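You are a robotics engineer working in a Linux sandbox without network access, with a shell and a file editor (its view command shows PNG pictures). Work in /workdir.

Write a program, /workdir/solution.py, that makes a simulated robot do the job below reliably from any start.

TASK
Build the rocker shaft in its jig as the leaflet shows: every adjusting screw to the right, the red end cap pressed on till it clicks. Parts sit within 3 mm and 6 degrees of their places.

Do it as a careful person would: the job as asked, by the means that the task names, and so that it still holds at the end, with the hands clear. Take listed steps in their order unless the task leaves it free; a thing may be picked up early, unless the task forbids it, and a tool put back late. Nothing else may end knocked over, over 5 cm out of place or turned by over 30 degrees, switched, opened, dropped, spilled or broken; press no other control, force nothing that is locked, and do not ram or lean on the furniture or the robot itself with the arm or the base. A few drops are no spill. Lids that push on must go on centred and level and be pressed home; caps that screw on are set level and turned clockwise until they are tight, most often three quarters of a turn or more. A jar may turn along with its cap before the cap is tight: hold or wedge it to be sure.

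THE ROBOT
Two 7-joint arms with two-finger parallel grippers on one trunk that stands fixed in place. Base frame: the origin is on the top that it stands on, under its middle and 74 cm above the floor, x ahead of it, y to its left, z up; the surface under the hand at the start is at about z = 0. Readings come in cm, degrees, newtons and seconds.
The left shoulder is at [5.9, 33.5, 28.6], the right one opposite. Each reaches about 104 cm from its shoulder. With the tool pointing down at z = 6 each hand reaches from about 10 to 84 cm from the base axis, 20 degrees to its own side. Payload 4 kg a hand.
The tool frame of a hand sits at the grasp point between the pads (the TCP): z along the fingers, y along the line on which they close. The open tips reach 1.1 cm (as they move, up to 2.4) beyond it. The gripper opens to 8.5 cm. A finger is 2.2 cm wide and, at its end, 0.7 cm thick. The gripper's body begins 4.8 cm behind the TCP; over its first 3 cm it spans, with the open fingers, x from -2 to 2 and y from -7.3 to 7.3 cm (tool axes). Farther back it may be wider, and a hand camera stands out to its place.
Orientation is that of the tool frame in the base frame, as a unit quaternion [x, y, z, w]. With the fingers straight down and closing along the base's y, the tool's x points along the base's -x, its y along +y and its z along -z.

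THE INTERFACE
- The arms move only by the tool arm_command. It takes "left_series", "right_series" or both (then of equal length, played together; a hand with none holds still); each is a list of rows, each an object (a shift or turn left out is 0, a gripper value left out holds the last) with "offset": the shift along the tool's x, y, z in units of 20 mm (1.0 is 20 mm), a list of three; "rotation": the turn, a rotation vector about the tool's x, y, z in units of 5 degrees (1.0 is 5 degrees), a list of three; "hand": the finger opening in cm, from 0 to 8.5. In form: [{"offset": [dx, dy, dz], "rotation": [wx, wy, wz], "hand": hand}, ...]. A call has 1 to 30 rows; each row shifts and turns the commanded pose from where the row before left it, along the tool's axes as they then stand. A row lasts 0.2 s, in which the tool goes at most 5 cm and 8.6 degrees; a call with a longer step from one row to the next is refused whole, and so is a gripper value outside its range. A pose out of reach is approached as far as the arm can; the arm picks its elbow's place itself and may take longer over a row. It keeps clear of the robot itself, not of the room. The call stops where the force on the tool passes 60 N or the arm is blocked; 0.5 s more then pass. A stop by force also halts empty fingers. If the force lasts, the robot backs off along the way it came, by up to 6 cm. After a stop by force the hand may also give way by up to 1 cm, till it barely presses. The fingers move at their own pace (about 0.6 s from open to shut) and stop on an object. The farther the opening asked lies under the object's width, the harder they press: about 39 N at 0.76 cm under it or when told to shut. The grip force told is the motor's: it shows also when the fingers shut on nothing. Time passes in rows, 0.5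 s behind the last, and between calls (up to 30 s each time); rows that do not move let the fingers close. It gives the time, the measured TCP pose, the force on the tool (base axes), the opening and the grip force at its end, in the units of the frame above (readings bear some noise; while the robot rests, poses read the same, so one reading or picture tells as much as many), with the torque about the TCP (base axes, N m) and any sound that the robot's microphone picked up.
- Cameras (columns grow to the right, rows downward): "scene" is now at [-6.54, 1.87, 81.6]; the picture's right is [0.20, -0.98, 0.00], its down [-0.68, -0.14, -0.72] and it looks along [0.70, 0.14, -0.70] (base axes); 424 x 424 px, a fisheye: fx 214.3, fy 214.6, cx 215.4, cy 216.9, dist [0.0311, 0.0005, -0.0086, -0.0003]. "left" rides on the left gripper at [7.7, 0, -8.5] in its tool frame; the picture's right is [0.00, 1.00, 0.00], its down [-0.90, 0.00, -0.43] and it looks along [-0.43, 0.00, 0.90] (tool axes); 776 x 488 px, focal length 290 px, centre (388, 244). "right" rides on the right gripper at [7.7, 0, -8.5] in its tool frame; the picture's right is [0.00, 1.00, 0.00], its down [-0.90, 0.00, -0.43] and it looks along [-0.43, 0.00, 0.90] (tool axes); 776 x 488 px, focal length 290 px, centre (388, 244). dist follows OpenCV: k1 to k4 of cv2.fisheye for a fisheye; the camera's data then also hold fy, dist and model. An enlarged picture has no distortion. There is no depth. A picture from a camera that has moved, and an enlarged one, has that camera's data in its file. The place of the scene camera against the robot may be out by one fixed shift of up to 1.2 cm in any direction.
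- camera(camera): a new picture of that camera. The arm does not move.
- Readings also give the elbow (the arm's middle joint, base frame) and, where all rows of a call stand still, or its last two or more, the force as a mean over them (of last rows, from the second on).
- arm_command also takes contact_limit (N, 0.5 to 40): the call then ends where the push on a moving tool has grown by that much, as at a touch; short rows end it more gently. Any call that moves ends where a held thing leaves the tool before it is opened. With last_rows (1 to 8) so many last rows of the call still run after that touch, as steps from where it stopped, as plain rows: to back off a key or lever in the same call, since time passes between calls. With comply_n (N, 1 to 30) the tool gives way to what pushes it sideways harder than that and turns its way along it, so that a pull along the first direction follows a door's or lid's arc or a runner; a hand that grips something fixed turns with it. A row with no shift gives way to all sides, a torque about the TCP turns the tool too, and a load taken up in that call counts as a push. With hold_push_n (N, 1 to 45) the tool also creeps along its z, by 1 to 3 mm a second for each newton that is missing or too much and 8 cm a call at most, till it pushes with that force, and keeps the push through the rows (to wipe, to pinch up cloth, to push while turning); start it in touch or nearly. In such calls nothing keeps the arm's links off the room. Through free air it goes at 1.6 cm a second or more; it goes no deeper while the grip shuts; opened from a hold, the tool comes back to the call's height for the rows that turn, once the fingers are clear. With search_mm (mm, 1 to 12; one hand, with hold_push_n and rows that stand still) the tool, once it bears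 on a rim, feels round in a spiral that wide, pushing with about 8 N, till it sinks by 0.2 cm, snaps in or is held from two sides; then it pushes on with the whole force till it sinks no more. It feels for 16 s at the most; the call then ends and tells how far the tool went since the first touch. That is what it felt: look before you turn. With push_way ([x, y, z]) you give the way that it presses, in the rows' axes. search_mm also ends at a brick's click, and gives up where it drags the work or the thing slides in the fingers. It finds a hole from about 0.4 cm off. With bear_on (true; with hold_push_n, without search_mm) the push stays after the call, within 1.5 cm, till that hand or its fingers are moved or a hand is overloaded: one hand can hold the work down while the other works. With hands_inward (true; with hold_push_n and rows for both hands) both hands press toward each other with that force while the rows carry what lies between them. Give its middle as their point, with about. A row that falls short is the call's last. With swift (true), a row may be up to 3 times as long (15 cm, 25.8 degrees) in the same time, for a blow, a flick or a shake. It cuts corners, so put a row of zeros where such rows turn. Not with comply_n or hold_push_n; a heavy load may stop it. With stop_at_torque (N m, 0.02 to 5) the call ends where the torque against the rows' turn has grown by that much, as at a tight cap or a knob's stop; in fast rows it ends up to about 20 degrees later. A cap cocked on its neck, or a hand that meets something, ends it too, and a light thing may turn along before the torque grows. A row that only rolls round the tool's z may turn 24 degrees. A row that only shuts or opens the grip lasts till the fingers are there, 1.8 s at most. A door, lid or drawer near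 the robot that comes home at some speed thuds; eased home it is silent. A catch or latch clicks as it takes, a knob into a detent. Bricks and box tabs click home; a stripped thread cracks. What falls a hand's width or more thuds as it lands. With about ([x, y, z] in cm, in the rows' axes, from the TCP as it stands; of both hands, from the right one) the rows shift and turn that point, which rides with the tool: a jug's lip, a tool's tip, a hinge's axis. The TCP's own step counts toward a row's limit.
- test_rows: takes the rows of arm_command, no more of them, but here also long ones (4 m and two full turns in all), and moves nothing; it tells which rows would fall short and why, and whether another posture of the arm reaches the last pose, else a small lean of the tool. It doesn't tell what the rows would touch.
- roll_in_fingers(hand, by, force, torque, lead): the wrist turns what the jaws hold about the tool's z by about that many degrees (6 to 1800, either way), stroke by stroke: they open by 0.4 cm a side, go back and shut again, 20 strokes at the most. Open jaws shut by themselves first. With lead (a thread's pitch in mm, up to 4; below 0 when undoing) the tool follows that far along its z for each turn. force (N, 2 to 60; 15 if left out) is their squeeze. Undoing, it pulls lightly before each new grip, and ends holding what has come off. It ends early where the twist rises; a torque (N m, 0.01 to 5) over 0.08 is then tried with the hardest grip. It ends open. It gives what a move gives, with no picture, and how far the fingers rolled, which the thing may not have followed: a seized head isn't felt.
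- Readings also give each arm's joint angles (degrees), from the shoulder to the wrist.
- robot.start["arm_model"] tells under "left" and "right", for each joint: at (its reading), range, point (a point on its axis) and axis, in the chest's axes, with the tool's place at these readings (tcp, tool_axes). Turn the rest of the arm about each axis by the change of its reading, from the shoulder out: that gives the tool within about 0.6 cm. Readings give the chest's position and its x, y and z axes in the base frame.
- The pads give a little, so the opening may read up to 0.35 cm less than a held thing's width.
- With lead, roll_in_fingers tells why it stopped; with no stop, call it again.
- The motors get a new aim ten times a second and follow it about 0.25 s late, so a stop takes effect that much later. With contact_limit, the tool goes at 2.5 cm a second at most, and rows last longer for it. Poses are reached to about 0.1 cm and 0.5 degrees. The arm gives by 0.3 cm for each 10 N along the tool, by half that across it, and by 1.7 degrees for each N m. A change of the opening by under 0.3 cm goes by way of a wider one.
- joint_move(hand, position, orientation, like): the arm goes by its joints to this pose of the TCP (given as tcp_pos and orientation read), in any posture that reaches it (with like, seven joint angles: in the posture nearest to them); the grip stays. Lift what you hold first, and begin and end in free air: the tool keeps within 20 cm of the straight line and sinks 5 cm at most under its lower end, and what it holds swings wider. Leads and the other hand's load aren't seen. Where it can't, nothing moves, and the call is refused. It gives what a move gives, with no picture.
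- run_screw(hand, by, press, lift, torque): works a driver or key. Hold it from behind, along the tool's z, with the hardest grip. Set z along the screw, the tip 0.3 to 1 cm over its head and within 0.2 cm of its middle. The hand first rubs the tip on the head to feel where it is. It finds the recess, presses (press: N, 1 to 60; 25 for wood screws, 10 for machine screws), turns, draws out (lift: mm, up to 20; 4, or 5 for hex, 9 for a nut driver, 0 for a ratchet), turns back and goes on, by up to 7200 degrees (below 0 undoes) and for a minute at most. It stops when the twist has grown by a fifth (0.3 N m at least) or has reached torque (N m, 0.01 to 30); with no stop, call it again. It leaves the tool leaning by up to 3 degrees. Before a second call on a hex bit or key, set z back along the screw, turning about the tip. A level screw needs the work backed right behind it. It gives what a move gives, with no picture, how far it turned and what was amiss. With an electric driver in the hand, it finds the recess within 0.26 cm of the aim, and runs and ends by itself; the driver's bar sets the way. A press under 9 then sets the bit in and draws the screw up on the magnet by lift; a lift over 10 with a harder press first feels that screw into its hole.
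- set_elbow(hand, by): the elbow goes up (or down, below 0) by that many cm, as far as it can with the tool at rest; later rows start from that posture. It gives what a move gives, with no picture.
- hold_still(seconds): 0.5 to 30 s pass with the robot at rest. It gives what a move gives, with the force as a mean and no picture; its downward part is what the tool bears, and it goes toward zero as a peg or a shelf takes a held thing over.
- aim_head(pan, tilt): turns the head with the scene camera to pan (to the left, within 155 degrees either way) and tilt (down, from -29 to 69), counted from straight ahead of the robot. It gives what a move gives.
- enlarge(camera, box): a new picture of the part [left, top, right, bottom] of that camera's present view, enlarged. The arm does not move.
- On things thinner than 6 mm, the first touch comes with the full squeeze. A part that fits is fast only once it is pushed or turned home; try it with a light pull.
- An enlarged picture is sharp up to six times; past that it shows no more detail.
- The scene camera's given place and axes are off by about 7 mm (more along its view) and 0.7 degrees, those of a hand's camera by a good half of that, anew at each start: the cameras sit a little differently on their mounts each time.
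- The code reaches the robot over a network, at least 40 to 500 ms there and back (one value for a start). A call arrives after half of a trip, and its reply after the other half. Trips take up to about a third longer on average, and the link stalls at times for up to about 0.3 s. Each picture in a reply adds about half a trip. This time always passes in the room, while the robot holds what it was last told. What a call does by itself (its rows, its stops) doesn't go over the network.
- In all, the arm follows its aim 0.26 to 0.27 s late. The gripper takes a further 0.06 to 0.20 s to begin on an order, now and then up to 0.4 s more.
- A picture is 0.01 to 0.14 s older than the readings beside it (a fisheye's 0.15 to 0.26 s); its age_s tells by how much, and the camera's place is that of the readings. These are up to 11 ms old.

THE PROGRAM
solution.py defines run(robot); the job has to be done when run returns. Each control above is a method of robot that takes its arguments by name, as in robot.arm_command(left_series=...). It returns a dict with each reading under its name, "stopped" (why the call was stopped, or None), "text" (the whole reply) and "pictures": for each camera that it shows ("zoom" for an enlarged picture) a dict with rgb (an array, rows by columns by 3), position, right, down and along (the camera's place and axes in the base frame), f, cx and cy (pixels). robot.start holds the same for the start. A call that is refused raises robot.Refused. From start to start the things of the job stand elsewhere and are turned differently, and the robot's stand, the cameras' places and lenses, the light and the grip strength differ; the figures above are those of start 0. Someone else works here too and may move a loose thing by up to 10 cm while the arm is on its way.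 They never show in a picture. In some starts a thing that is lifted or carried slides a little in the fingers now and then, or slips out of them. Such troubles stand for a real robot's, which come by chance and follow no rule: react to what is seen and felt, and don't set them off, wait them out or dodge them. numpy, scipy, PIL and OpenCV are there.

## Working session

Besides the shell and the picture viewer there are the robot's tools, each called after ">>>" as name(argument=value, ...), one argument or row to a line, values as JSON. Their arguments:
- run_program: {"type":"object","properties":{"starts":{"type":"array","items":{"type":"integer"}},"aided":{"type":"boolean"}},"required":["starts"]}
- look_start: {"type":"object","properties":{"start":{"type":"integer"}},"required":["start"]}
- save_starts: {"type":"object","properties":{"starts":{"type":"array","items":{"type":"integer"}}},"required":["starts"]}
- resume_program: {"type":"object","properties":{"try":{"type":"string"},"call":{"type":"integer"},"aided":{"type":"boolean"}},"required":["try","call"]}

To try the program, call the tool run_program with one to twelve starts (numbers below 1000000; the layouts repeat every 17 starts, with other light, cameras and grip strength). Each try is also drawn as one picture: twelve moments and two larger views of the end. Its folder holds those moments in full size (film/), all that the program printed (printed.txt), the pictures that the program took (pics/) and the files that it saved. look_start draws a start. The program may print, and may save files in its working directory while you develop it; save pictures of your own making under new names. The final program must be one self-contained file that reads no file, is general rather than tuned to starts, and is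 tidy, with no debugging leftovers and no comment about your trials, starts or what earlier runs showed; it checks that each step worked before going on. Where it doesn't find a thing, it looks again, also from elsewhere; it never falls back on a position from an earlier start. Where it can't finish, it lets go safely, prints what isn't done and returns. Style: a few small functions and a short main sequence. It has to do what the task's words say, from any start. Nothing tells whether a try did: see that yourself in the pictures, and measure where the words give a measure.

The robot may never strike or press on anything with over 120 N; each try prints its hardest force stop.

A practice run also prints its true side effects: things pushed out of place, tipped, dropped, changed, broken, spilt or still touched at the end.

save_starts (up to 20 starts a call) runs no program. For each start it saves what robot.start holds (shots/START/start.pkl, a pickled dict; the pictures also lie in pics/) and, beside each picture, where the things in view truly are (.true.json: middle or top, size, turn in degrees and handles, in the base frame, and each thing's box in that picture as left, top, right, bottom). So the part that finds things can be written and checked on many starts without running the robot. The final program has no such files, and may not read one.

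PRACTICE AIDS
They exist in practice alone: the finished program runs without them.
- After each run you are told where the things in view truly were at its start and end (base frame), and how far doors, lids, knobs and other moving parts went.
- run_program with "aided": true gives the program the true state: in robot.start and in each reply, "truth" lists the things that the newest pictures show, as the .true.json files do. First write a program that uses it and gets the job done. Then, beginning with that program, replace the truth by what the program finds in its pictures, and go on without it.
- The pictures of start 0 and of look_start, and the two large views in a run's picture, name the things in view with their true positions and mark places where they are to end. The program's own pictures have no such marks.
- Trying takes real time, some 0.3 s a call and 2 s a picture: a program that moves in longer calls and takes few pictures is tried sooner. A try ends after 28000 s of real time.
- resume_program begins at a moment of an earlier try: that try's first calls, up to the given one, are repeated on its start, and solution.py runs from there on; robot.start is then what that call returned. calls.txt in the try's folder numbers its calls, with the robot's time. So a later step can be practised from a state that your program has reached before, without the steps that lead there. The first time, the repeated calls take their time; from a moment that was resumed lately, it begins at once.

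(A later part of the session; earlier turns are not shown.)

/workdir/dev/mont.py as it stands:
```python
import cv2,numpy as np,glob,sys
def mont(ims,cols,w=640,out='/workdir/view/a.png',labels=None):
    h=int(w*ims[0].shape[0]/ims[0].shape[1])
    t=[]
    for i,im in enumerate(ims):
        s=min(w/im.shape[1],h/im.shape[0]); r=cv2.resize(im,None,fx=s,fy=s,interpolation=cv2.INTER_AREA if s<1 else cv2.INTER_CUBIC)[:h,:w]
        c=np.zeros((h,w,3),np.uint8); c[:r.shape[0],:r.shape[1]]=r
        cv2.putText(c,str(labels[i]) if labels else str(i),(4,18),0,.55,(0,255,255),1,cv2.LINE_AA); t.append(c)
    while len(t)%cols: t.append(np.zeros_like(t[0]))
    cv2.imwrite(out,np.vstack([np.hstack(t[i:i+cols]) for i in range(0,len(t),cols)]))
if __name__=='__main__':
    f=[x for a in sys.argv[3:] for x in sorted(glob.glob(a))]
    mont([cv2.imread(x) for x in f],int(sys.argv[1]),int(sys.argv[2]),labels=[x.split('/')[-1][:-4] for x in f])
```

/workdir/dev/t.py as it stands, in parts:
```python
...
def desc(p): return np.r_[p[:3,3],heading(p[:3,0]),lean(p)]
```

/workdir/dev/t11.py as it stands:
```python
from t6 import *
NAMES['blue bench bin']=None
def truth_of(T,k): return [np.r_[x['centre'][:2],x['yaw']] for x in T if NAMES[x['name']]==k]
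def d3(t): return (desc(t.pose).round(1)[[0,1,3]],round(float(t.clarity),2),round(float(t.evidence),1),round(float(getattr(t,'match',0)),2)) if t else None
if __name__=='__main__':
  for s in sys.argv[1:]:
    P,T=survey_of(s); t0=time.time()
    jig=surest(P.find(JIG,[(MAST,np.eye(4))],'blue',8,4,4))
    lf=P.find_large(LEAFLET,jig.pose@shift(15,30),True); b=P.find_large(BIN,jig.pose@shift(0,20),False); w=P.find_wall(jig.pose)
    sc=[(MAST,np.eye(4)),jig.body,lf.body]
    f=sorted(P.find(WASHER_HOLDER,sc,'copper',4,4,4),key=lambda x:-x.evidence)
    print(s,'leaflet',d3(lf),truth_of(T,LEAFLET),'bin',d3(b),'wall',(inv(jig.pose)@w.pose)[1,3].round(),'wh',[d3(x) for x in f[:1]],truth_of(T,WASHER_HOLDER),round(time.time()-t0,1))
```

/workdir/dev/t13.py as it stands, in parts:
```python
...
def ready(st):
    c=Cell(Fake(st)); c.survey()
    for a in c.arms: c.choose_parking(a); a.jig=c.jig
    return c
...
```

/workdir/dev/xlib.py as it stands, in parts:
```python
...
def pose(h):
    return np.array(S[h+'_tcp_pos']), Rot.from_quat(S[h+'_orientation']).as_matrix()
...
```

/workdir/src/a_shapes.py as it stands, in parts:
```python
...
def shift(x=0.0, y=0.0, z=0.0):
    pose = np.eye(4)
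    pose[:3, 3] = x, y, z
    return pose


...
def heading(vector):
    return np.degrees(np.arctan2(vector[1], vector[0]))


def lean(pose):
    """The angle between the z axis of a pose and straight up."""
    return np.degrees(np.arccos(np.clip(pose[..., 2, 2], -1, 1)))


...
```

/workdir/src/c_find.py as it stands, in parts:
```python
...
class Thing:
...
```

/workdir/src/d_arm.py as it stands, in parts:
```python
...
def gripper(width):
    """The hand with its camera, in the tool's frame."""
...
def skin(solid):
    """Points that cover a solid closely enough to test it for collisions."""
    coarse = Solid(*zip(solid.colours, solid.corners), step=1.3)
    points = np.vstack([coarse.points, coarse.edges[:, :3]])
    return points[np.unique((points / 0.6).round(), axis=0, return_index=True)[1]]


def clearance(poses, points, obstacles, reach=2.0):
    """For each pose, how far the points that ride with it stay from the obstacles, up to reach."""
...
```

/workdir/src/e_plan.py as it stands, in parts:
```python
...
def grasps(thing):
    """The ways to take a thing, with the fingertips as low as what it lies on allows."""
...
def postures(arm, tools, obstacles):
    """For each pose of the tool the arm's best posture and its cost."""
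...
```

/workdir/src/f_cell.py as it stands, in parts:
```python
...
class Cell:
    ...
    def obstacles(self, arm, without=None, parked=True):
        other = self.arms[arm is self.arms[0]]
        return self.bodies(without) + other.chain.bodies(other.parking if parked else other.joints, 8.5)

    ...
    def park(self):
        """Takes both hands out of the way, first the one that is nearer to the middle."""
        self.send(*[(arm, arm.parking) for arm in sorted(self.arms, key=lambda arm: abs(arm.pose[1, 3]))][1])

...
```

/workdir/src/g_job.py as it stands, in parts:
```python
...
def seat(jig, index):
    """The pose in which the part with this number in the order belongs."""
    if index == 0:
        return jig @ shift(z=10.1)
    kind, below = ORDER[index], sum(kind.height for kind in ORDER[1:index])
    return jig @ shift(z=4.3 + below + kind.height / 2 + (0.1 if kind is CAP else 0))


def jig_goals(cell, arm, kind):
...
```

```bash
cd /workdir && cat src/f_cell.py src/g_job.py; cat dev/t13.py dev/t.py
```

```text
# ---------------------------------------------------------------- what is known about the bench

class Cell:
    """The two arms, the head camera, and everything that has been found on the bench."""

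    def __init__(self, robot):
        self.robot = robot
        self.arms = [Arm(robot, side) for side in ("left", "right")]
        robot.aim_head(pan=0, tilt=69)
        self.head = View.of(robot.camera(camera="scene")["pictures"]["scene"])
        self.head_error = np.eye(4)
        self.fixtures = {}  # by name
        self.loose, self.built = [], []
        self.failures = []  # the arm and the tool's pose of each grasp that went wrong
        self.plan = None  # the head's last view of the whole bench

    @property
    def jig(self):
        return self.fixtures["jig"].pose

    def bodies(self, without=None):
        return [(MAST, np.eye(4))] + [t.body for t in [*self.fixtures.values(), *self.loose, *self.built] if t is not without]

    def obstacles(self, arm, without=None, parked=True):
        other = self.arms[arm is self.arms[0]]
        return self.bodies(without) + other.chain.bodies(other.parking if parked else other.joints, 8.5)

    def update(self, old, new=None):
        self.loose = [thing for thing in self.loose if thing is not old] + ([new] if new else [])

    def enlarged(self, middle, half):
        middle = np.add(self.head.centre, np.multiply(middle, self.head.focal))
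        half *= self.head.focal
        picture = self.robot.enlarge(camera="scene", box=np.r_[middle - half, middle + half].tolist())["pictures"]["zoom"]
        view = View.of(picture, [body for arm in self.arms for body in arm.chain.bodies(arm.joints, round(arm.width, 1))])
        return replace(view, pose=self.head_error @ view.pose)

    def jig_view(self):
        """A close view of the jig from the head."""
        ray = unit(apply(inv(self.head.pose), apply(self.jig, [0, 0, 8])))
        return self.enlarged(unit(ray[:2]) * np.arccos(ray[2]), 0.165)

    def survey(self):
        """Finds the fixtures and the parts that are still to be built in, as the head sees them."""
        tiles = [self.enlarged((across, down), 0.26) for down in (-0.245, 0.245) for across in (-0.495, 0, 0.495)]
        plan = self.plan = Plan(tiles, (-25, -75), (90, 70))
        self.loose = []
        if "jig" not in self.fixtures:
            jig = surest(plan.find(JIG, self.bodies()))
            if not jig or jig.evidence < 10:
                raise Setback("the jig is not in view")
            self.fixtures.update(jig=jig, wall=plan.find_wall(jig.pose))
        self.fixtures.update({thing.kind.name: thing for thing in (plan.find_leaflet(self.jig), plan.find_bin()) if thing})
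        for kind in SHAFT_HOLDER, WASHER_HOLDER:
            holder = surest(plan.find(kind, self.bodies(self.fixtures.get(kind.name))))
            if holder and holder.evidence > 1.5:
                self.fixtures[kind.name] = holder
        wanted = ORDER[len(self.built):]
        if SHAFT in wanted and SHAFT_HOLDER.name in self.fixtures:
            shaft = Thing.fitted(SHAFT, self.fixtures[SHAFT_HOLDER.name].pose @ SHAFT.rests[0], [plan.view], self.bodies())
            if shaft.clarity > 0.3:
                self.loose, wanted = [shaft], wanted[1:]
        self.loose += plan.find_parts(wanted, self.bodies())

    def send(self, arm, posture):
        """Brings the empty hand to a posture; the other arm makes room first."""
        other = self.arms[arm is self.arms[0]]
        for mover, goal in (other, other.parking), (arm, posture):
            if np.abs(mover.joints - goal).max() > 3:
                stops = plan_swing(mover, goal, self.obstacles(mover, parked=False))
                if stops is None:
                    raise Setback("the arm has no free way")
                for stop in stops:
                    mover.swing(stop)

    def park(self):
        """Takes both hands out of the way, first the one that is nearer to the middle."""
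        self.send(*[(arm, arm.parking) for arm in sorted(self.arms, key=lambda arm: abs(arm.pose[1, 3]))][1])

    def choose_parking(self, arm):
        outward = np.sign(arm.chain.foot[1])
        tools = np.array([shift(*arm.chain.foot) @ turn(z=outward * bearing) @ shift(27, 0, 46) @ pointing_down(-90)
                          for bearing in (30, 15, 0, -15, -30)])
        joints = arm.chain.solve(tools, 0)
        costs = arm.chain.strain(joints, self.bodies()) + crowding(tools, 8.5, self.bodies(), 1.5)
        arm.parking = joints[np.argmin(costs + np.arange(len(costs)) / 10)]

    def view_from(self, arm, point, distance, bearings):
        """Brings the hand's camera to look down at a point from the first of the bearings that is handy."""
        aim = unit(np.array([-0.4, 0, 0.92])) * distance + arm.camera.pose[:3, 3]
        tools = np.array([shift(*point) @ pointing_down(bearing - 90, tilt) @ shift(*-aim) for bearing in bearings for tilt in (0, 15, -15)])
        obstacles = self.obstacles(arm)
        joints, costs = postures(arm, tools, obstacles)
        costs += crowding(tools, 8.5, [*obstacles, arm.chain.column], 1.9) + np.arange(len(tools)) / 5
        if costs.min() == np.inf:
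            return False
        self.send(arm, joints[costs.argmin()])
        return True

    def calibrate(self, arm):
        """Looks at the jig from several sides, which tells both where it is and how the camera sits on the hand."""
        views, places, yaw = [], [], heading(self.jig[:3, 0])
        middle = apply(self.jig, [0, 0, 4])
        for bearing in 20, -70, -160:
            if self.view_from(arm, middle, 31, [yaw + bearing + more for more in (0, 20, -20, 40, -40)]):
                view = arm.look(middle, 27)
                _, pose = Plan([view], middle[:2] - 22, middle[:2] + 22).best_match(JIG.solid, [self.jig], 4)
                views.append(view)
                places.append(Thing.fitted(JIG, pose, [view], self.bodies(self.fixtures["jig"])).pose)
        if len(views) < 2:
            raise Setback("the hand cannot get to see the jig")
        pose = shift(*np.mean([place[:3, 3] - places[0][:3, 3] for place in places], axis=0)) @ places[0]
        mount = shift(*np.mean([(pose - place)[:3, 3] @ view.pose[:3, :3] for view, place in zip(views, places)], axis=0))
        for _ in range(2):
            pose, more = fit([view.on(mount) for view in views], JIG.solid, pose, (0.5, 0.5, 0, 0, 0, 1), camera_freedom=(0.4,) * 6)
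            mount = mount @ more
        if agreement([view.on(mount) for view in views], JIG.solid, pose)[0] < 0.42:
            raise Setback("the views of the jig don't agree")
        arm.jig, arm.mount = pose, arm.mount @ mount

    def align_head(self):
        """Corrects the head camera's place by the jig, which the hands have measured."""
        view = self.jig_view()
        seen = self.jig
        for freedom in (0.5, 0.5, 0.5, 0, 0, 1), (0.5, 0.5, 1, 0.7, 0.7, 1):
            seen = fit([view], JIG.solid, seen, freedom)[0]
        self.fixtures["jig"] = Thing(JIG, between(self.arms[0].jig, self.arms[1].jig, 0.5))
        self.head_error = self.jig @ inv(seen)

    def get_ready(self):
        self.survey()
        for arm in self.arms:
            self.choose_parking(arm)
        for arm in sorted(self.arms, key=lambda arm: abs(arm.pose[1, 3])):
            self.calibrate(arm)
        self.park()
        self.align_head()
        self.survey()


# ---------------------------------------------------------------- the steps for one part

SHAFT_TOP = 18.7


def seat(jig, index):
    """The pose in which the part with this number in the order belongs."""
    if index == 0:
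        return jig @ shift(z=10.1)
    kind, below = ORDER[index], sum(kind.height for kind in ORDER[1:index])
    return jig @ shift(z=4.3 + below + kind.height / 2 + (0.1 if kind is CAP else 0))


def jig_goals(cell, arm, kind):
    pose = seat(arm.jig, len(cell.built))
    bottom = lowest(kind.solid, pose)
    entry, least = (4.0, 0.0) if kind is SHAFT else (SHAFT_TOP + 1.3 - bottom, max(0.0, 16.4 - bottom) + 0.3 * (kind is WASHER))
    yaws = range(0, 360, 30) if kind.round else [0]
    flips = [0, 180] if kind.reversible else [0]
    return [Goal(pose @ turn(z=yaw) @ turn(y=flip), entry, least) for yaw in yaws for flip in flips]


def bench_goals(cell, thing):
    """Free places on the bench where the thing would lie nearer to upright, or upright and handier."""
    kind = thing.kind
    rests = [rest for rest in kind.rests[kind is WASHER:] if lean(rest) < max(10, lean(thing.pose) - 45)]
    rests += [rest @ turn(y=180) for rest in rests if kind.reversible]
    spots = np.array([shift(*apply(cell.jig, [x, y, 0])) for x in range(-28, 29, 4) for y in range(-16, 13, 4)])
    room = clearance(spots, np.array([[0, 0, 0.5]]), cell.obstacles(cell.arms[0], thing) + [cell.arms[0].chain.column], 12)
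    costs = (12 - room) / 4 + norm(spots[:, :2, 3] - cell.jig[:2, 3], axis=1) / 20 + norm(spots[:, :2, 3] - thing.place[:2], axis=1) / 50
    costs[(room < 6) | (spots[:, 0, 3] < 18)] = np.inf
    return [Goal(shift(z=0.1) @ spots[i] @ turn(z=yaw) @ rest, 4.0, 0.2, 2 + costs[i] + lean(rest) / 60)
            for i in np.argsort(costs)[:8:2] if costs[i] < np.inf and kind is not SHAFT
            for yaw in range(0, 360, 45) for rest in rests]


def choose_job(cell, thing, earlier=None):
    """The best job that builds the thing in, else one that lays it down better. After an earlier one, only jobs like it."""
    arms = [earlier.arm] if earlier else sorted(cell.arms, key=lambda arm: norm(arm.pose[:3, 3] - thing.place))
    for final in [earlier.goal.cost == 0] if earlier else [True, False]:
        jobs = []
        for arm in arms:
            choices = [replace(grasp, cost=grasp.cost + sum(3 for failed, tool in cell.failures if failed is arm and alike(tool, grasp.tool)))
                       for grasp in grasps(thing) if not earlier or alike(earlier.grasp.tool, grasp.tool)]
            goals = jig_goals(cell, arm, thing.kind) if final else bench_goals(cell, thing)
            job = plan_job(arm, choices, goals, cell.obstacles(arm, thing), from_here=bool(earlier))
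            jobs += [job] if job else []
            if job and job.cost < 2:
                break
        if jobs:
            return min(jobs, key=lambda job: job.cost)


def alike(a, b):
    distance, angle = apart(a, b)
    return distance < 4 and angle < 18


def examine(cell, arm, thing):
    """Takes a close look at a thing: the view, and the thing as it lies."""
    kind, screens = thing.kind, cell.bodies(thing)
    view = arm.look(thing.middle, max(20, kind.length + 10))
    plan = Plan([view], thing.place[:2] - 18, thing.place[:2] + 18)
    if kind is SHAFT and lean(thing.pose) < 10:
        holder = Thing.fitted(SHAFT_HOLDER, plan.best_match(*cell.fixtures[SHAFT_HOLDER.name].body, 3)[1], [view], [thing.body])
        cell.fixtures[SHAFT_HOLDER.name] = holder
        found = [Thing.fitted(SHAFT, holder.pose @ SHAFT.rests[0], [view], cell.bodies(thing))]
    else:
        found = plan.find(kind, screens, spots=[plan.pixel(thing.middle)])
    best = surest(found)
    if best and best.clarity < 0.5:
        rise = view.pose[:3, 3] - best.place
        askew = [Thing.fitted(kind, shift(*rise / rise[2] * height) @ other.pose, [view], screens, (0.4, 0.4, 0.4, 12, 12, 12))
                 for other in found for height in (0, 1, 3)]
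        best = surest([best] + [replace(other, evidence=0.75 * other.evidence) for other in askew])
    cell.update(thing, best if best and best.clarity > 0.38 else None)
    if best not in cell.loose:
        raise Setback(f"the {kind.name} is no longer where it was seen")
    return view, best


def approach(cell, thing):
    """Brings a hand over the thing, with a job that fits what the hand sees from there and that the arm can do."""
    for _ in range(4):
        job = choose_job(cell, thing)
        if not job:
            raise Setback(f"the {thing.kind.name} lies out of reach")
        cell.failures.append((job.arm, job.grasp.tool))
        job.arm.grip(job.grasp.opening)
        cell.send(job.arm, job.posture)
        view, thing = examine(cell, job.arm, thing)
        cell.failures.pop()
        job = choose_job(cell, thing, job)
        if job:
            if job.arm.can_follow([job.grasp.tool @ LOOK_BACK, job.grasp.tool, *job.way]):
                return job, view
            cell.failures.append((job.arm, job.grasp.tool))
    raise Setback(f"no arm gets at the {thing.kind.name}")


def take(cell, job, view):
    """Looks once more from close by, closes the fingers on the thing and checks the grip."""
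    arm, grasp, thing = job.arm, job.grasp, job.grasp.thing
    if abs(arm.width - grasp.opening) > 0.3:
        arm.grip(grasp.opening)
    arm.go(grasp.tool @ LOOK_BACK, grasp.tool @ shift(z=-3.5), pace=2.5)
    close = arm.look(thing.middle, thing.kind.length + 4)
    seen = Thing.fitted(thing.kind, thing.pose, [view, close], cell.bodies(thing))
    if Thing.judged(thing.kind, seen.pose, [close], cell.bodies(thing)).clarity < 0.33:
        raise Setback(f"the {thing.kind.name} has moved")
    tool = shift(*seen.place - thing.place) @ grasp.tool
    arm.settle(tool @ shift(z=-2.6))
    arm.move(tool, pace=0.5, contact_limit=8)
    if apart(arm.pose, tool)[0] > 0.3:
        cell.failures.append((arm, tool))
        raise Setback(f"the fingers met something at the {thing.kind.name}")
    arm.settle(tool)
    arm.grip(0)
    if abs(arm.width - grasp.width) > 0.5:
        cell.failures.append((arm, tool))
        raise Setback(f"the fingers didn't get hold of the {thing.kind.name}")
    cell.update(thing)


def check_held(arm, grasp):
    if arm.width < grasp.width - 0.7:
        raise Setback(f"the {grasp.thing.kind.name} slipped out")


def measure_hold(cell, arm, grasp, expected):
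    """The part's pose in the tool's frame, as the hand's camera shows it."""
    kind = grasp.thing.kind
    check_held(arm, grasp)
    view = arm.look(Thing(kind, arm.pose @ expected).middle, 1.3 * kind.length + 3)
    pads = shift(z=tip_reach(grasp.width) - 0.7)
    found = []
    for drop, tilt in product((0, 0.5), (0, -12, 12, -25, 25)):
        hold = shift(z=drop) @ pads @ turn(y=tilt) @ inv(pads) @ expected
        found.append(Thing.fitted(kind, arm.pose @ hold, [view], freedom=(0.3, 0.04, 0.3, 1.5, 8, 4), pivot=inv(hold) @ pads))
        if found[0].clarity > 0.5:
            break
    best = surest(found)
    return inv(arm.pose) @ best.pose if best.clarity > 0.35 else expected


def lower(cell, job):
    """Leads the held part down to its goal as far as the hand has room; says whether it got there."""
    arm, grasp, goal = job.arm, job.grasp, job.goal
    hold, press = grasp.hold, grasp.thing.kind is CAP and goal.cost == 0
    for attempt in range(3):
        hold = measure_hold(cell, arm, grasp, hold)
        home = goal.pose @ inv(hold)
        heights = np.arange(0, goal.entry, 0.1)
        room = clearance(np.array([shift(z=height) @ home for height in heights]), skin(gripper(round(grasp.width + 0.5, 1))),
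                         [*cell.obstacles(arm), BENCH])
        stop = heights[room < 0.05].max(initial=-0.1) + 0.1
        if stop > goal.least + 0.6 or lean(home) < 120:
            return False
        arm.go(shift(z=goal.entry) @ home, pace=1.5)
        arm.settle(shift(z=goal.entry - 0.6) @ home)
        if press:
            return "snap" in arm.move(shift(z=-0.7) @ home, pace=0.4, contact_limit=35)["text"]
        arm.move(shift(z=stop or -0.1) @ home, pace=0.5, contact_limit=12)
        if attempt == 1 and arm.pose[2, 3] - home[2, 3] > max(stop, goal.least) + 0.3:
            arm.command([{}] * 5, hold_push_n=8, search_mm=4, push_way=(-arm.pose[2, :3]).tolist())
        check_held(arm, grasp)
        if arm.pose[2, 3] - home[2, 3] < max(stop, goal.least) + 0.3 or goal.cost:
            return True
        arm.go(shift(z=goal.entry) @ home, pace=1)
    return False


def let_go(arm, height):
    """Opens the fingers a little, lets the part settle and draws the hand straight up to this height."""
    arm.command([{"hand": float(min(8.5, arm.width + 0.55))}, {}, {}, {}])
    arm.move(shift(z=max(1, height - arm.pose[2, 3])) @ arm.pose, pace=2.5)


def carry(cell, job):
    """Brings the held part to its goal and lets it go there; if it won't go in, puts it back where it lay."""
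    arm = job.arm
    arm.go(shift(z=3) @ arm.pose, pace=1)
    arm.go(*job.way, pace=3)
    if lower(cell, job):
        let_go(arm, job.way[-1][2, 3] + 4)
    else:
        arm.go(*job.way[::-1], pace=3)
        arm.move(job.grasp.tool, pace=0.5, contact_limit=6)
        cell.failures.append((arm, job.grasp.tool))
        raise Setback(f"the {job.grasp.thing.kind.name} wouldn't go on")


def on_shaft(cell, index):
    """The part with this number as the head sees it in the jig, at its seat or above; None if it isn't there."""
    kind, pose, view = ORDER[index], seat(cell.jig, index), cell.jig_view()
    screens = [cell.fixtures["jig"].body] + [thing.body for i, thing in enumerate(cell.built) if i != index]
    poses = [shift(z=height) @ pose for height in np.arange(0, SHAFT_TOP + 0.5 - lowest(kind.solid, pose), 0.15)[:1 if kind is SHAFT else None]]
    poses += [pose @ turn(z=yaw) for yaw in range(0, 360, 6) if kind in (INLET, EXHAUST)]
    best = surest(Thing.judged(kind, other, [view], screens) for other in poses)
    best = Thing.fitted(kind, best.pose, [view], screens, (0.04, 0.04, 0.15, 0.5, 0.5, 0 if kind.round else 4))
    return best if best.clarity > 0.3 else None


def recover(cell):
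    """Frees the hands after a setback and looks over the bench again."""
    for arm in cell.arms:
        if np.abs(arm.joints - arm.parking).max() > 3:
            let_go(arm, 26)
    cell.park()
    cell.survey()


def build_in(cell, index):
    kind, trouble = ORDER[index], None
    for _ in range(8):
        try:
            if trouble:
                recover(cell)
            things = [thing for thing in cell.loose if thing.kind is kind]
            if not things:
                raise Setback(f"no {kind.name} is in view")
            job, view = approach(cell, min(things, key=lambda thing: norm(thing.place - cell.jig[:3, 3])))
            take(cell, job, view)
            carry(cell, job)
            if job.goal.cost:
                cell.update(None, Thing(kind, job.goal.pose))
                trouble = None
                continue
            seen = on_shaft(cell, index)
            cell.built.append(Thing(kind, seat(cell.jig, index)))
            return
        except Setback as setback:
            trouble = setback
            print(f"{kind.name}: {setback}; trying again")
    raise Setback(trouble)


def run(robot):
    cell = Cell(robot)
    try:
        cell.get_ready()
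        for index in range(len(ORDER)):
            build_in(cell, index)
        print("The rocker shaft is built.")
    except Setback as setback:
        print(f"Not done: {setback}.")
    cell.park()
from t11 import *
class Fake:
    Refused=Exception
    def __init__(s,st):
        s.start=pickle.load(open(f'/workdir/shots/{st%17}/start.pkl','rb')); s.D=pickle.load(open(glob.glob(f'/workdir/runs/*_start{st}/x5.pkl')[0],'rb')); s.i=0
    def aim_head(s,**k): pass
    def camera(s,camera): return {'pictures':{'scene':s.D[0]}}
    def enlarge(s,camera,box): s.i+=1; return {'pictures':{'zoom':s.D[1+(s.i-1)%6]}}
def ready(st):
    c=Cell(Fake(st)); c.survey()
    for a in c.arms: c.choose_parking(a); a.jig=c.jig
    return c
def put(a,q): a.joints=q.copy(); a.pose=a.chain.frames(q[None])[0][0]
Arm.swing=put
def jd(job):
    g=job.grasp; P=job.goal.pose@inv(g.hold)
    return f"{job.arm.side[0]} cost {job.cost:.1f} lean {180-lean(g.tool):.0f}>{180-lean(P):.0f} w{g.width} z {job.way[1][2,3]:.0f} roll {apart(g.tool,P)[1]:.0f} q {job.posture.round().astype(int)}"+(' SETDOWN' if job.goal.cost else '')
if __name__=='__main__':
  for st in map(int,sys.argv[1:]):
    c=ready(st); print('==',st,len(c.loose),[a.chain.frames(a.parking[None])[0][0,:3,3].round() for a in c.arms])
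    for arm in sorted(c.arms, key=lambda arm: abs(arm.pose[1, 3])):
        r=[]
        for b in 20,-70,-160:
            try: r.append(c.view_from(arm,apply(c.jig,[0,0,4]),31,[heading(c.jig[:3,0])+b+m for m in (0,20,-20,40,-40)])); r.append(int(arm.joints[6]))
            except Setback as e: r.append(str(e))
        print('  cal',arm.side,r)
    c.park()
    for i,k in enumerate(ORDER):
        ts=[t for t in c.loose if t.kind is k]
        if ts:
            t=min(ts,key=lambda thing: norm(thing.place - c.jig[:3, 3])); t0=time.time(); job=choose_job(c,t); t1=time.time()
            msg=''
            if job:
                job.arm.width=job.grasp.opening
                try: c.send(job.arm,job.posture)
                except Setback as e: msg=str(e); put(job.arm,job.posture)
                t2=time.time(); j2=choose_job(c,t,job)
                msg+=f' {t2-t1:.1f} {time.time()-t2:.1f}'+('' if j2 else ' NO-REPLAN')
                q=job.posture[None]
                for w in [job.grasp.tool,*job.way,shift(z=4)@job.way[-1]]: q=job.arm.chain.follow(q,w[None],15)
                put(job.arm,q[0])
            print('  ',k.name[:8],t.place[:2].round(),jd(job) if job else 'NONE',f'{t1-t0:.1f}s',msg)
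            c.update(t)
        c.built.append(Thing(k,seat(c.jig,i)))
import sys,glob,pickle,time
sys.path.insert(0,'/workdir/dev')
from mont import mont
for _f in sorted(glob.glob('/workdir/src/*.py')): exec(compile(open(_f).read(),_f,'exec'))
np.set_printoptions(precision=3,suppress=True,linewidth=170)
def draw(view,items,screens=(),k=1,im=None,col=(0,255,0)):
    if im is None: im=cv2.resize(view.rgb.astype(np.uint8)[...,::-1],None,fx=k,fy=k,interpolation=cv2.INTER_CUBIC)
    for s,p in items:
        for u in outline(view,s,p,screens)[2]: cv2.circle(im,tuple((((u+.5)*k-.5)*16).round().astype(int)),14,col,-1,cv2.LINE_AA,4)
    return im
def crop(view,im,s,p,k,pad=15):
    u=view.project(apply(p,s.points))*k; lo=np.maximum(u.min(0)-pad,0).astype(int); hi=(u.max(0)+pad).astype(int)
    return im[lo[1]:hi[1],lo[0]:hi[0]]
def desc(p): return np.r_[p[:3,3],heading(p[:3,0]),lean(p)]
```

View /workdir/start0/pics/000_scene.png

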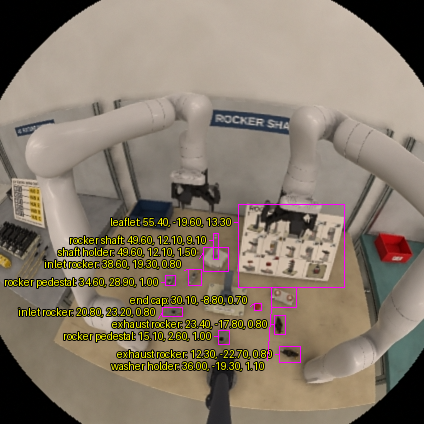

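```bash
cd /workdir/dev && cat t11.py t6.py | head -80; cd /workdir/dev; time python3 t13.py 17 21; ls /workdir/runs; cat /workdir/shots/0/pics/*scene.true.json | head -c 3500
```

```text
from t6 import *
NAMES['blue bench bin']=None
def truth_of(T,k): return [np.r_[x['centre'][:2],x['yaw']] for x in T if NAMES[x['name']]==k]
def d3(t): return (desc(t.pose).round(1)[[0,1,3]],round(float(t.clarity),2),round(float(t.evidence),1),round(float(getattr(t,'match',0)),2)) if t else None
if __name__=='__main__':
  for s in sys.argv[1:]:
    P,T=survey_of(s); t0=time.time()
    jig=surest(P.find(JIG,[(MAST,np.eye(4))],'blue',8,4,4))
    lf=P.find_large(LEAFLET,jig.pose@shift(15,30),True); b=P.find_large(BIN,jig.pose@shift(0,20),False); w=P.find_wall(jig.pose)
    sc=[(MAST,np.eye(4)),jig.body,lf.body]
    f=sorted(P.find(WASHER_HOLDER,sc,'copper',4,4,4),key=lambda x:-x.evidence)
    print(s,'leaflet',d3(lf),truth_of(T,LEAFLET),'bin',d3(b),'wall',(inv(jig.pose)@w.pose)[1,3].round(),'wh',[d3(x) for x in f[:1]],truth_of(T,WASHER_HOLDER),round(time.time()-t0,1))
from t import *
NAMES={'rocker shaft':SHAFT,'thrust washer':WASHER,'inlet rocker':INLET,'exhaust rocker':EXHAUST,'rocker pedestal':PEDESTAL,'spacer tube':SPACER,'end cap':CAP,'shaft holder':SHAFT_HOLDER,'washer holder':WASHER_HOLDER,'leaflet':LEAFLET}
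def survey_of(s):
    D=pickle.load(open(glob.glob(f'/workdir/runs/*_start{s}/x5.pkl')[0],'rb'))
    return Plan([View.of(p) for p in D[1:7]],(-20,-70),(90,65)),D[-1]
if __name__=='__main__':
  ims=[]
  for s in sys.argv[1:]:
    t=time.time(); P,T=survey_of(s); print(s,time.time()-t)
    im=P.view.rgb[...,::-1].astype(np.uint8).copy()
    for kind,col,size,n,rests,reach in [(JIG,'blue',8,3,None,8),(SHAFT_HOLDER,'white',14,6,None,4),(WASHER_HOLDER,'copper',4,6,None,4),(WASHER,'copper',4,6,[shift(z=1.8)],2),(SPACER,'brass',4,6,None,2),(CAP,'red',4,6,None,2),(EXHAUST,'black',4,8,None,2.5),(INLET,'steel',4,14,None,2.5),(PEDESTAL,'steel',4,14,None,2.5)]:
        t=time.time(); F=[]
        for sp in P.spots(col,size,n):
            c=P.candidates(kind,sp,rests or kind.rests,reach); b=max(c,key=lambda x:x.score); F.append((b,[round(x.score,2) for x in c]))
        F.sort(key=lambda x:-x[0].score); print(kind.name,round(time.time()-t,1),'s',[(x['centre'],x['yaw']) for x in T if NAMES[x['name']]==kind])
        for b,c in F[:4]:
            e=settled(b,[P.view]); print('    ',desc(e.pose).round(1),c,round(e.score,2))
            if b.score>.3: draw(P.view,[(kind.solid,e.pose)],im=im)
    ims.append(np.rot90(im).copy()); ims.append(np.rot90(cv2.resize(np.clip(128+P.features[...,:3]*127,0,255).astype(np.uint8),im.shape[1::-1])).copy())
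  mont(ims,2,980)
== 17 11 [array([29., 46., 46.]), array([ 29., -47.,  46.])]
  cal right [True, -121, True, 139, True, 48]
  cal left [True, 17, True, 102, True, -157]
   shaft [49. 11.] l cost 0.5 lean 0>0 w1.6 z 20 roll 11 q [ 27  26   0  82   0  71 -52] 0.5s  0.0 0.2
   washer [ 36. -18.] l cost 4.5 lean 33>33 w2.78 z 9 roll 29 q [  76   37   -6  103   57   41 -111] 2.1s  0.0 0.2
   inlet ro [39. 18.] r cost 3.5 lean 0>0 w2.55 z 8 roll 80 q [ 58  49   0  64   0  67 112] 0.6s  0.0 0.1
   pedestal [13.  2.] r cost 2.0 lean 0>0 w3.8 z 8 roll 13 q [ 74  22   0 119   0  40 -88] 0.6s  0.0 0.1
   exhaust  [ 22. -19.] l cost 1.0 lean 0>0 w7.1 z 7 roll 81 q [72 42  0 81  0 57  9] 0.6s  0.0 0.1
   spacer [51. 20.] l cost 0.9 lean 0>0 w2.28 z 8 roll 1 q [ 16  33   0  97   0  50 149] 0.6s  0.0 0.2
   inlet ro [20. 22.] r cost 0.4 lean 0>0 w7.6 z 7 roll 24 q [ 75  45   0  74   0  60 128] 0.5s  0.0 0.1
   pedestal [33. 28.] r cost 1.1 lean 0>0 w3.8 z 8 roll 13 q [ 64  62   0  37   0  81 128] 0.2s  0.0 0.1
   exhaust  [ 11. -24.] l cost 4.2 lean 20>20 w2.55 z 23 roll 10 q [ 106   36   40  106  -55   38 -112] 0.4s  0.0 0.1
   washer [ 34. -23.] l cost 1.9 lean 0>0 w2.78 z 9 roll 1 q [63 52  0 57  0 71 72] 0.6s  0.0 0.3
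   end cap [ 29. -10.] l cost 1.5 lean 0>0 w2.56 z 8 roll 1 q [62 35  0 93  0 52 43] 0.8s  0.0 0.2
== 21 11 [array([32., 26., 46.]), array([ 29., -46.,  46.])]
  cal left [True, -40, True, 42, True, 132]
  cal right [True, -50, True, -141, True, 111]
   shaft [36. -2.] l cost 0.7 lean 0>0 w1.6 z 35 roll 9 q [49 23  0 87  0 70 64] 0.5s  0.0 0.3
   washer [ 39. -16.] r cost 5.6 lean 33>33 w2.78 z 9 roll 14 q [  7  44   2  88 -20  78 -26] 1.5s  0.0 0.2
   inlet ro [  2. -21.] l cost 6.5 lean 33>33 w2.55 z 8 roll 40 q [ 91  67 -63  72  76 103  30] 0.4s the arm has no free way 0.1 0.2
   pedestal [ 32. -36.] r cost 3.0 lean 20>20 w3.8 z 8 roll 16 q [  6  30  -2 109  10  60  15] 0.4s  0.0 0.1
   exhaust  [ 18. -29.] r cost 5.6 lean 45>45 w2.55 z 8 roll 2 q [-25  39   5 120 -16  65  -3] 0.3s  0.0 0.1
   spacer [ 10. -16.] l cost 1.0 lean 0>0 w2.28 z 8 roll 14 q [  85   36    0   92    0   52 -130] 1.0s  0.0 0.2
   inlet ro [ 4. 12.] r cost 2.0 lean 0>0 w7.6 z 7 roll 72 q [ 93  31   0 103   0  46  24] 0.3s  0.0 0.1
   pedestal [ -6. -12.] l cost 3.3 lean 0>0 w3.8 z 8 roll 131 q [ 82  41 -36  92  28  56 138] 0.4s  0.0 0.1
   exhaust  [ 33. -51.] r cost 1.5 lean 0>0 w7.1 z 7 roll 47 q [-71  28 -51 124  33  42  91] 0.4s  0.0 0.1
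   washer [ 43. -20.] r cost 2.1 lean 0>0 w2.78 z 9 roll 14 q [ 19  24   0 112   0  45 116] 1.3s  0.0 0.3
   end cap [ 45. -28.] r cost 1.6 lean 0>0 w2.56 z 8 roll 14 q [  6  25   0 112   0  43 -82] 0.5s  0.0 0.2
002_start3
003_start3
004_start0
005_start0
006_start0
007_start0
008_start0
009_start17
009_start18
009_start19
009_start20
009_start21
009_start22
009_start23
009_start24
009_start25
010_start26
010_start27
010_start28
010_start29
010_start30
010_start31
010_start32
010_start33
011_start0
011_start17
011_start34
011_start51
012_start0
{"time_s": 0.0, "things": [{"name": "rocker shaft", "centre": [49.6, 12.1, 9.1], "size": [2.4, 2.4, 17.2], "yaw": -109.0, "tilt": 0, "foot_top_z": [0.5, 17.7], "box": [213, 233, 218, 259]}, {"name": "thrust washer", "centre": [36.8, -16.6, 1.8], "size": [2.7, 2.7, 0.4], "yaw": -107.0, "tilt": 0, "foot_top_z": [1.6, 2.0]}, {"name": "inlet rocker", "centre": [20.8, 23.2, 0.8], "size": [7.6, 3.2, 1.6], "yaw": -66.0, "tilt": 0, "foot_top_z": [0.0, 1.6], "box": [162, 307, 182, 316]}, {"name": "rocker pedestal", "centre": [34.6, 28.9, 1.0], "size": [3.8, 4.4, 2.0], "yaw": -77.0, "tilt": 0, "foot_top_z": [0.0, 2.0], "box": [165, 275, 175, 285]}, {"name": "exhaust rocker", "centre": [23.4, -17.8, 0.8], "size": [7.1, 3.2, 1.6], "yaw": -171.0, "tilt": 0, "foot_top_z": [0.0, 1.6], "box": [274, 315, 285, 334]}, {"name": "spacer tube", "centre": [51.5, 21.0, 1.1], "size": [2.2, 2.2, 2.2], "yaw": -46.0, "tilt": 0, "foot_top_z": [0.0, 2.2]}, {"name": "inlet rocker", "centre": [38.6, 19.3, 0.8], "size": [7.6, 3.2, 1.6], "yaw": -9.0, "tilt": 0, "foot_top_z": [0.0, 1.6], "box": [188, 269, 201, 285]}, {"name": "rocker pedestal", "centre": [15.1, 2.6, 1.0], "size": [3.8, 4.4, 2.0], "yaw": -104.0, "tilt": 0, "foot_top_z": [0.0, 2.0], "box": [218, 330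, 229, 344]}, {"name": "exhaust rocker", "centre": [12.3, -22.7, 0.8], "size": [7.1, 3.2, 1.6], "yaw": -101.0, "tilt": 0, "foot_top_z": [0.0, 1.6], "box": [279, 346, 300, 362]}, {"name": "thrust washer", "centre": [35.2, -21.9, 1.8], "size": [2.7, 2.7, 0.4], "yaw": -107.0, "tilt": 0, "foot_top_z": [1.6, 2.0]}, {"name": "end cap", "centre": [30.1, -8.8, 0.7], "size": [2.6, 2.6, 1.4], "yaw": -115.0, "tilt": 0, "foot_top_z": [0.0, 1.4], "box": [254, 303, 261, 310]}, {"name": "shaft holder", "centre": [49.6, 12.1, 1.5], "size": [8.4, 8.4, 3.0], "yaw": -109.0, "tilt": 0, "foot_top_z": [0.0, 3.0], "box": [203, 247, 228, 271]}, {"name": "leaflet", "centre": [55.4, -19.6, 13.3], "size": [42.0, 19.3, 26.5], "yaw": -89.0, "tilt": 0, "foot_top_z": [0.0, 26.5], "box": [238, 204, 344, 287]}, {"name": "washer holder", "centre": [36.0, -19.3, 1.1], "size": [9.2, 4.8, 2.1], "yaw": -107.0, "tilt": 0, "foot_top_z": [0.0, 2.1], "box": [271, 287, 296, 307]}]}
real	0m34.512s
user	0m39.902s
sys	0m0.492s
```

```bash
cd /workdir/dev && cat > t14.py <<'EOF'
from t13 import *
c=ready(17); c.park()
c.built.append(Thing(SHAFT,seat(c.jig,0)))
t=[t for t in c.loose if t.kind is WASHER][0]; print(desc(t.pose), desc(c.fixtures['washer holder'].pose))
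arm=c.arms[1]
obs=c.obstacles(arm,t)
for g in grasps(t)[:14*3]:
    tools=g.tool[None]
    print(round(180-lean(g.tool)),round(heading(g.tool[:3,1])),g.tool[2,3].round(2),[clearance(tools@shift(z=-b),skin(gripper(g.opening)),obs).round(2)[0] for b in (0,2,4)],postures(arm,tools,obs)[1].round(2))
goals=jig_goals(c,arm,WASHER)
g=grasps(t)[0]
for goal in goals[::2]:
    tool=goal.pose@inv(g.hold)
    print(round(heading(tool[:3,1])),goal.least,(shift(z=goal.least)@tool)[2,3].round(2),[clearance((shift(z=goal.least*s)@tool)[None],skin(gripper(3.3)),obs).round(2) for s in (1,.6)],postures(arm,tool[None],obs)[1].round(2))
EOF
python3 t14.py
```

```text
[ 35.837 -17.759   1.8     0.      0.   ] [ 34.965 -20.486   0.     72.362   0.   ]
0 0 3.79 [np.float64(0.81), np.float64(1.97), np.float64(2.0)] [0.25]
20 0 3.95 [np.float64(0.72), np.float64(1.76), np.float64(2.0)] [0.]
20 0 3.95 [np.float64(0.72), np.float64(1.76), np.float64(2.0)] [0.38]
33 0 3.91 [np.float64(0.68), np.float64(1.52), np.float64(0.78)] [0.62]
33 0 3.91 [np.float64(0.68), np.float64(1.52), np.float64(2.0)] [0.96]
45 0 3.78 [np.float64(0.67), np.float64(0.01), np.float64(0.01)] [inf]
45 0 3.78 [np.float64(0.67), np.float64(1.33), np.float64(2.0)] [1.05]
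0 180 3.79 [np.float64(0.81), np.float64(1.97), np.float64(2.0)] [0.24]
20 180 3.95 [np.float64(0.72), np.float64(1.76), np.float64(2.0)] [0.38]
20 180 3.95 [np.float64(0.72), np.float64(1.76), np.float64(2.0)] [0.]
33 180 3.91 [np.float64(0.68), np.float64(1.52), np.float64(2.0)] [0.49]
33 180 3.91 [np.float64(0.68), np.float64(1.52), np.float64(2.0)] [0.62]
45 180 3.78 [np.float64(0.67), np.float64(1.33), np.float64(2.0)] [0.31]
45 180 3.78 [np.float64(0.67), np.float64(1.4), np.float64(0.87)] [inf]
0 15 3.79 [np.float64(0.81), np.float64(1.97), np.float64(2.0)] [0.25]
20 15 3.95 [np.float64(0.72), np.float64(1.76), np.float64(2.0)] [0.]
20 15 3.95 [np.float64(0.72), np.float64(1.76), np.float64(2.0)] [0.]
33 15 3.91 [np.float64(0.68), np.float64(1.44), np.float64(0.56)] [0.68]
33 15 3.91 [np.float64(0.68), np.float64(1.52), np.float64(2.0)] [0.04]
45 15 3.78 [np.float64(0.67), np.float64(-0.02), np.float64(-0.4)] [inf]
45 15 3.78 [np.float64(0.67), np.float64(1.32), np.float64(2.0)] [0.5]
0 -165 3.79 [np.float64(0.81), np.float64(1.97), np.float64(2.0)] [0.24]
20 -165 3.95 [np.float64(0.72), np.float64(1.76), np.float64(2.0)] [0.]
20 -165 3.95 [np.float64(0.72), np.float64(1.76), np.float64(2.0)] [0.]
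33 -165 3.91 [np.float64(0.68), np.float64(1.52), np.float64(2.0)] [0.]
33 -165 3.91 [np.float64(0.68), np.float64(1.52), np.float64(2.0)] [0.68]
45 -165 3.78 [np.float64(0.67), np.float64(1.32), np.float64(2.0)] [0.]
45 -165 3.78 [np.float64(0.67), np.float64(1.38), np.float64(1.39)] [inf]
0 30 3.79 [np.float64(0.81), np.float64(1.63), np.float64(2.0)] [0.25]
20 30 3.95 [np.float64(0.72), np.float64(1.76), np.float64(2.0)] [0.]
20 30 3.95 [np.float64(0.72), np.float64(1.76), np.float64(2.0)] [0.]
33 30 3.91 [np.float64(0.68), np.float64(1.52), np.float64(1.89)] [0.41]
33 30 3.91 [np.float64(0.68), np.float64(1.52), np.float64(2.0)] [0.]
45 30 3.78 [np.float64(0.67), np.float64(0.77), np.float64(0.23)] [inf]
45 30 3.78 [np.float64(0.67), np.float64(0.8), np.float64(0.63)] [inf]
0 -150 3.79 [np.float64(0.81), np.float64(1.63), np.float64(2.0)] [0.24]
20 -150 3.95 [np.float64(0.72), np.float64(1.76), np.float64(2.0)] [0.]
20 -150 3.95 [np.float64(0.72), np.float64(1.76), np.float64(2.0)] [0.]
33 -150 3.91 [np.float64(0.68), np.float64(0.8), np.float64(0.87)] [0.]
33 -150 3.91 [np.float64(0.68), np.float64(1.52), np.float64(2.0)] [0.41]
45 -150 3.78 [np.float64(-1.37), np.float64(-1.54), np.float64(-1.71)] [inf]
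45 -150 3.78 [np.float64(0.67), np.float64(1.36), np.float64(2.0)] [inf]
-91 12.361999999999998 18.86 [array([0.94]), array([0.14])] [inf]
-61 12.361999999999998 18.86 [array([0.94]), array([0.14])] [inf]
-31 12.361999999999998 18.86 [array([0.94]), array([-0.39])] [inf]
-1 12.361999999999998 18.86 [array([0.94]), array([-0.41])] [inf]
29 12.361999999999998 18.86 [array([0.94]), array([-0.39])] [inf]
59 12.361999999999998 18.86 [array([0.94]), array([0.14])] [inf]
89 12.361999999999998 18.86 [array([0.94]), array([0.14])] [inf]
119 12.361999999999998 18.86 [array([0.94]), array([0.14])] [inf]
149 12.361999999999998 18.86 [array([0.94]), array([-0.39])] [inf]
179 12.361999999999998 18.86 [array([0.94]), array([-0.41])] [inf]
-151 12.361999999999998 18.86 [array([0.94]), array([-0.39])] [inf]
-121 12.361999999999998 18.86 [array([0.94]), array([0.14])] [inf]
```

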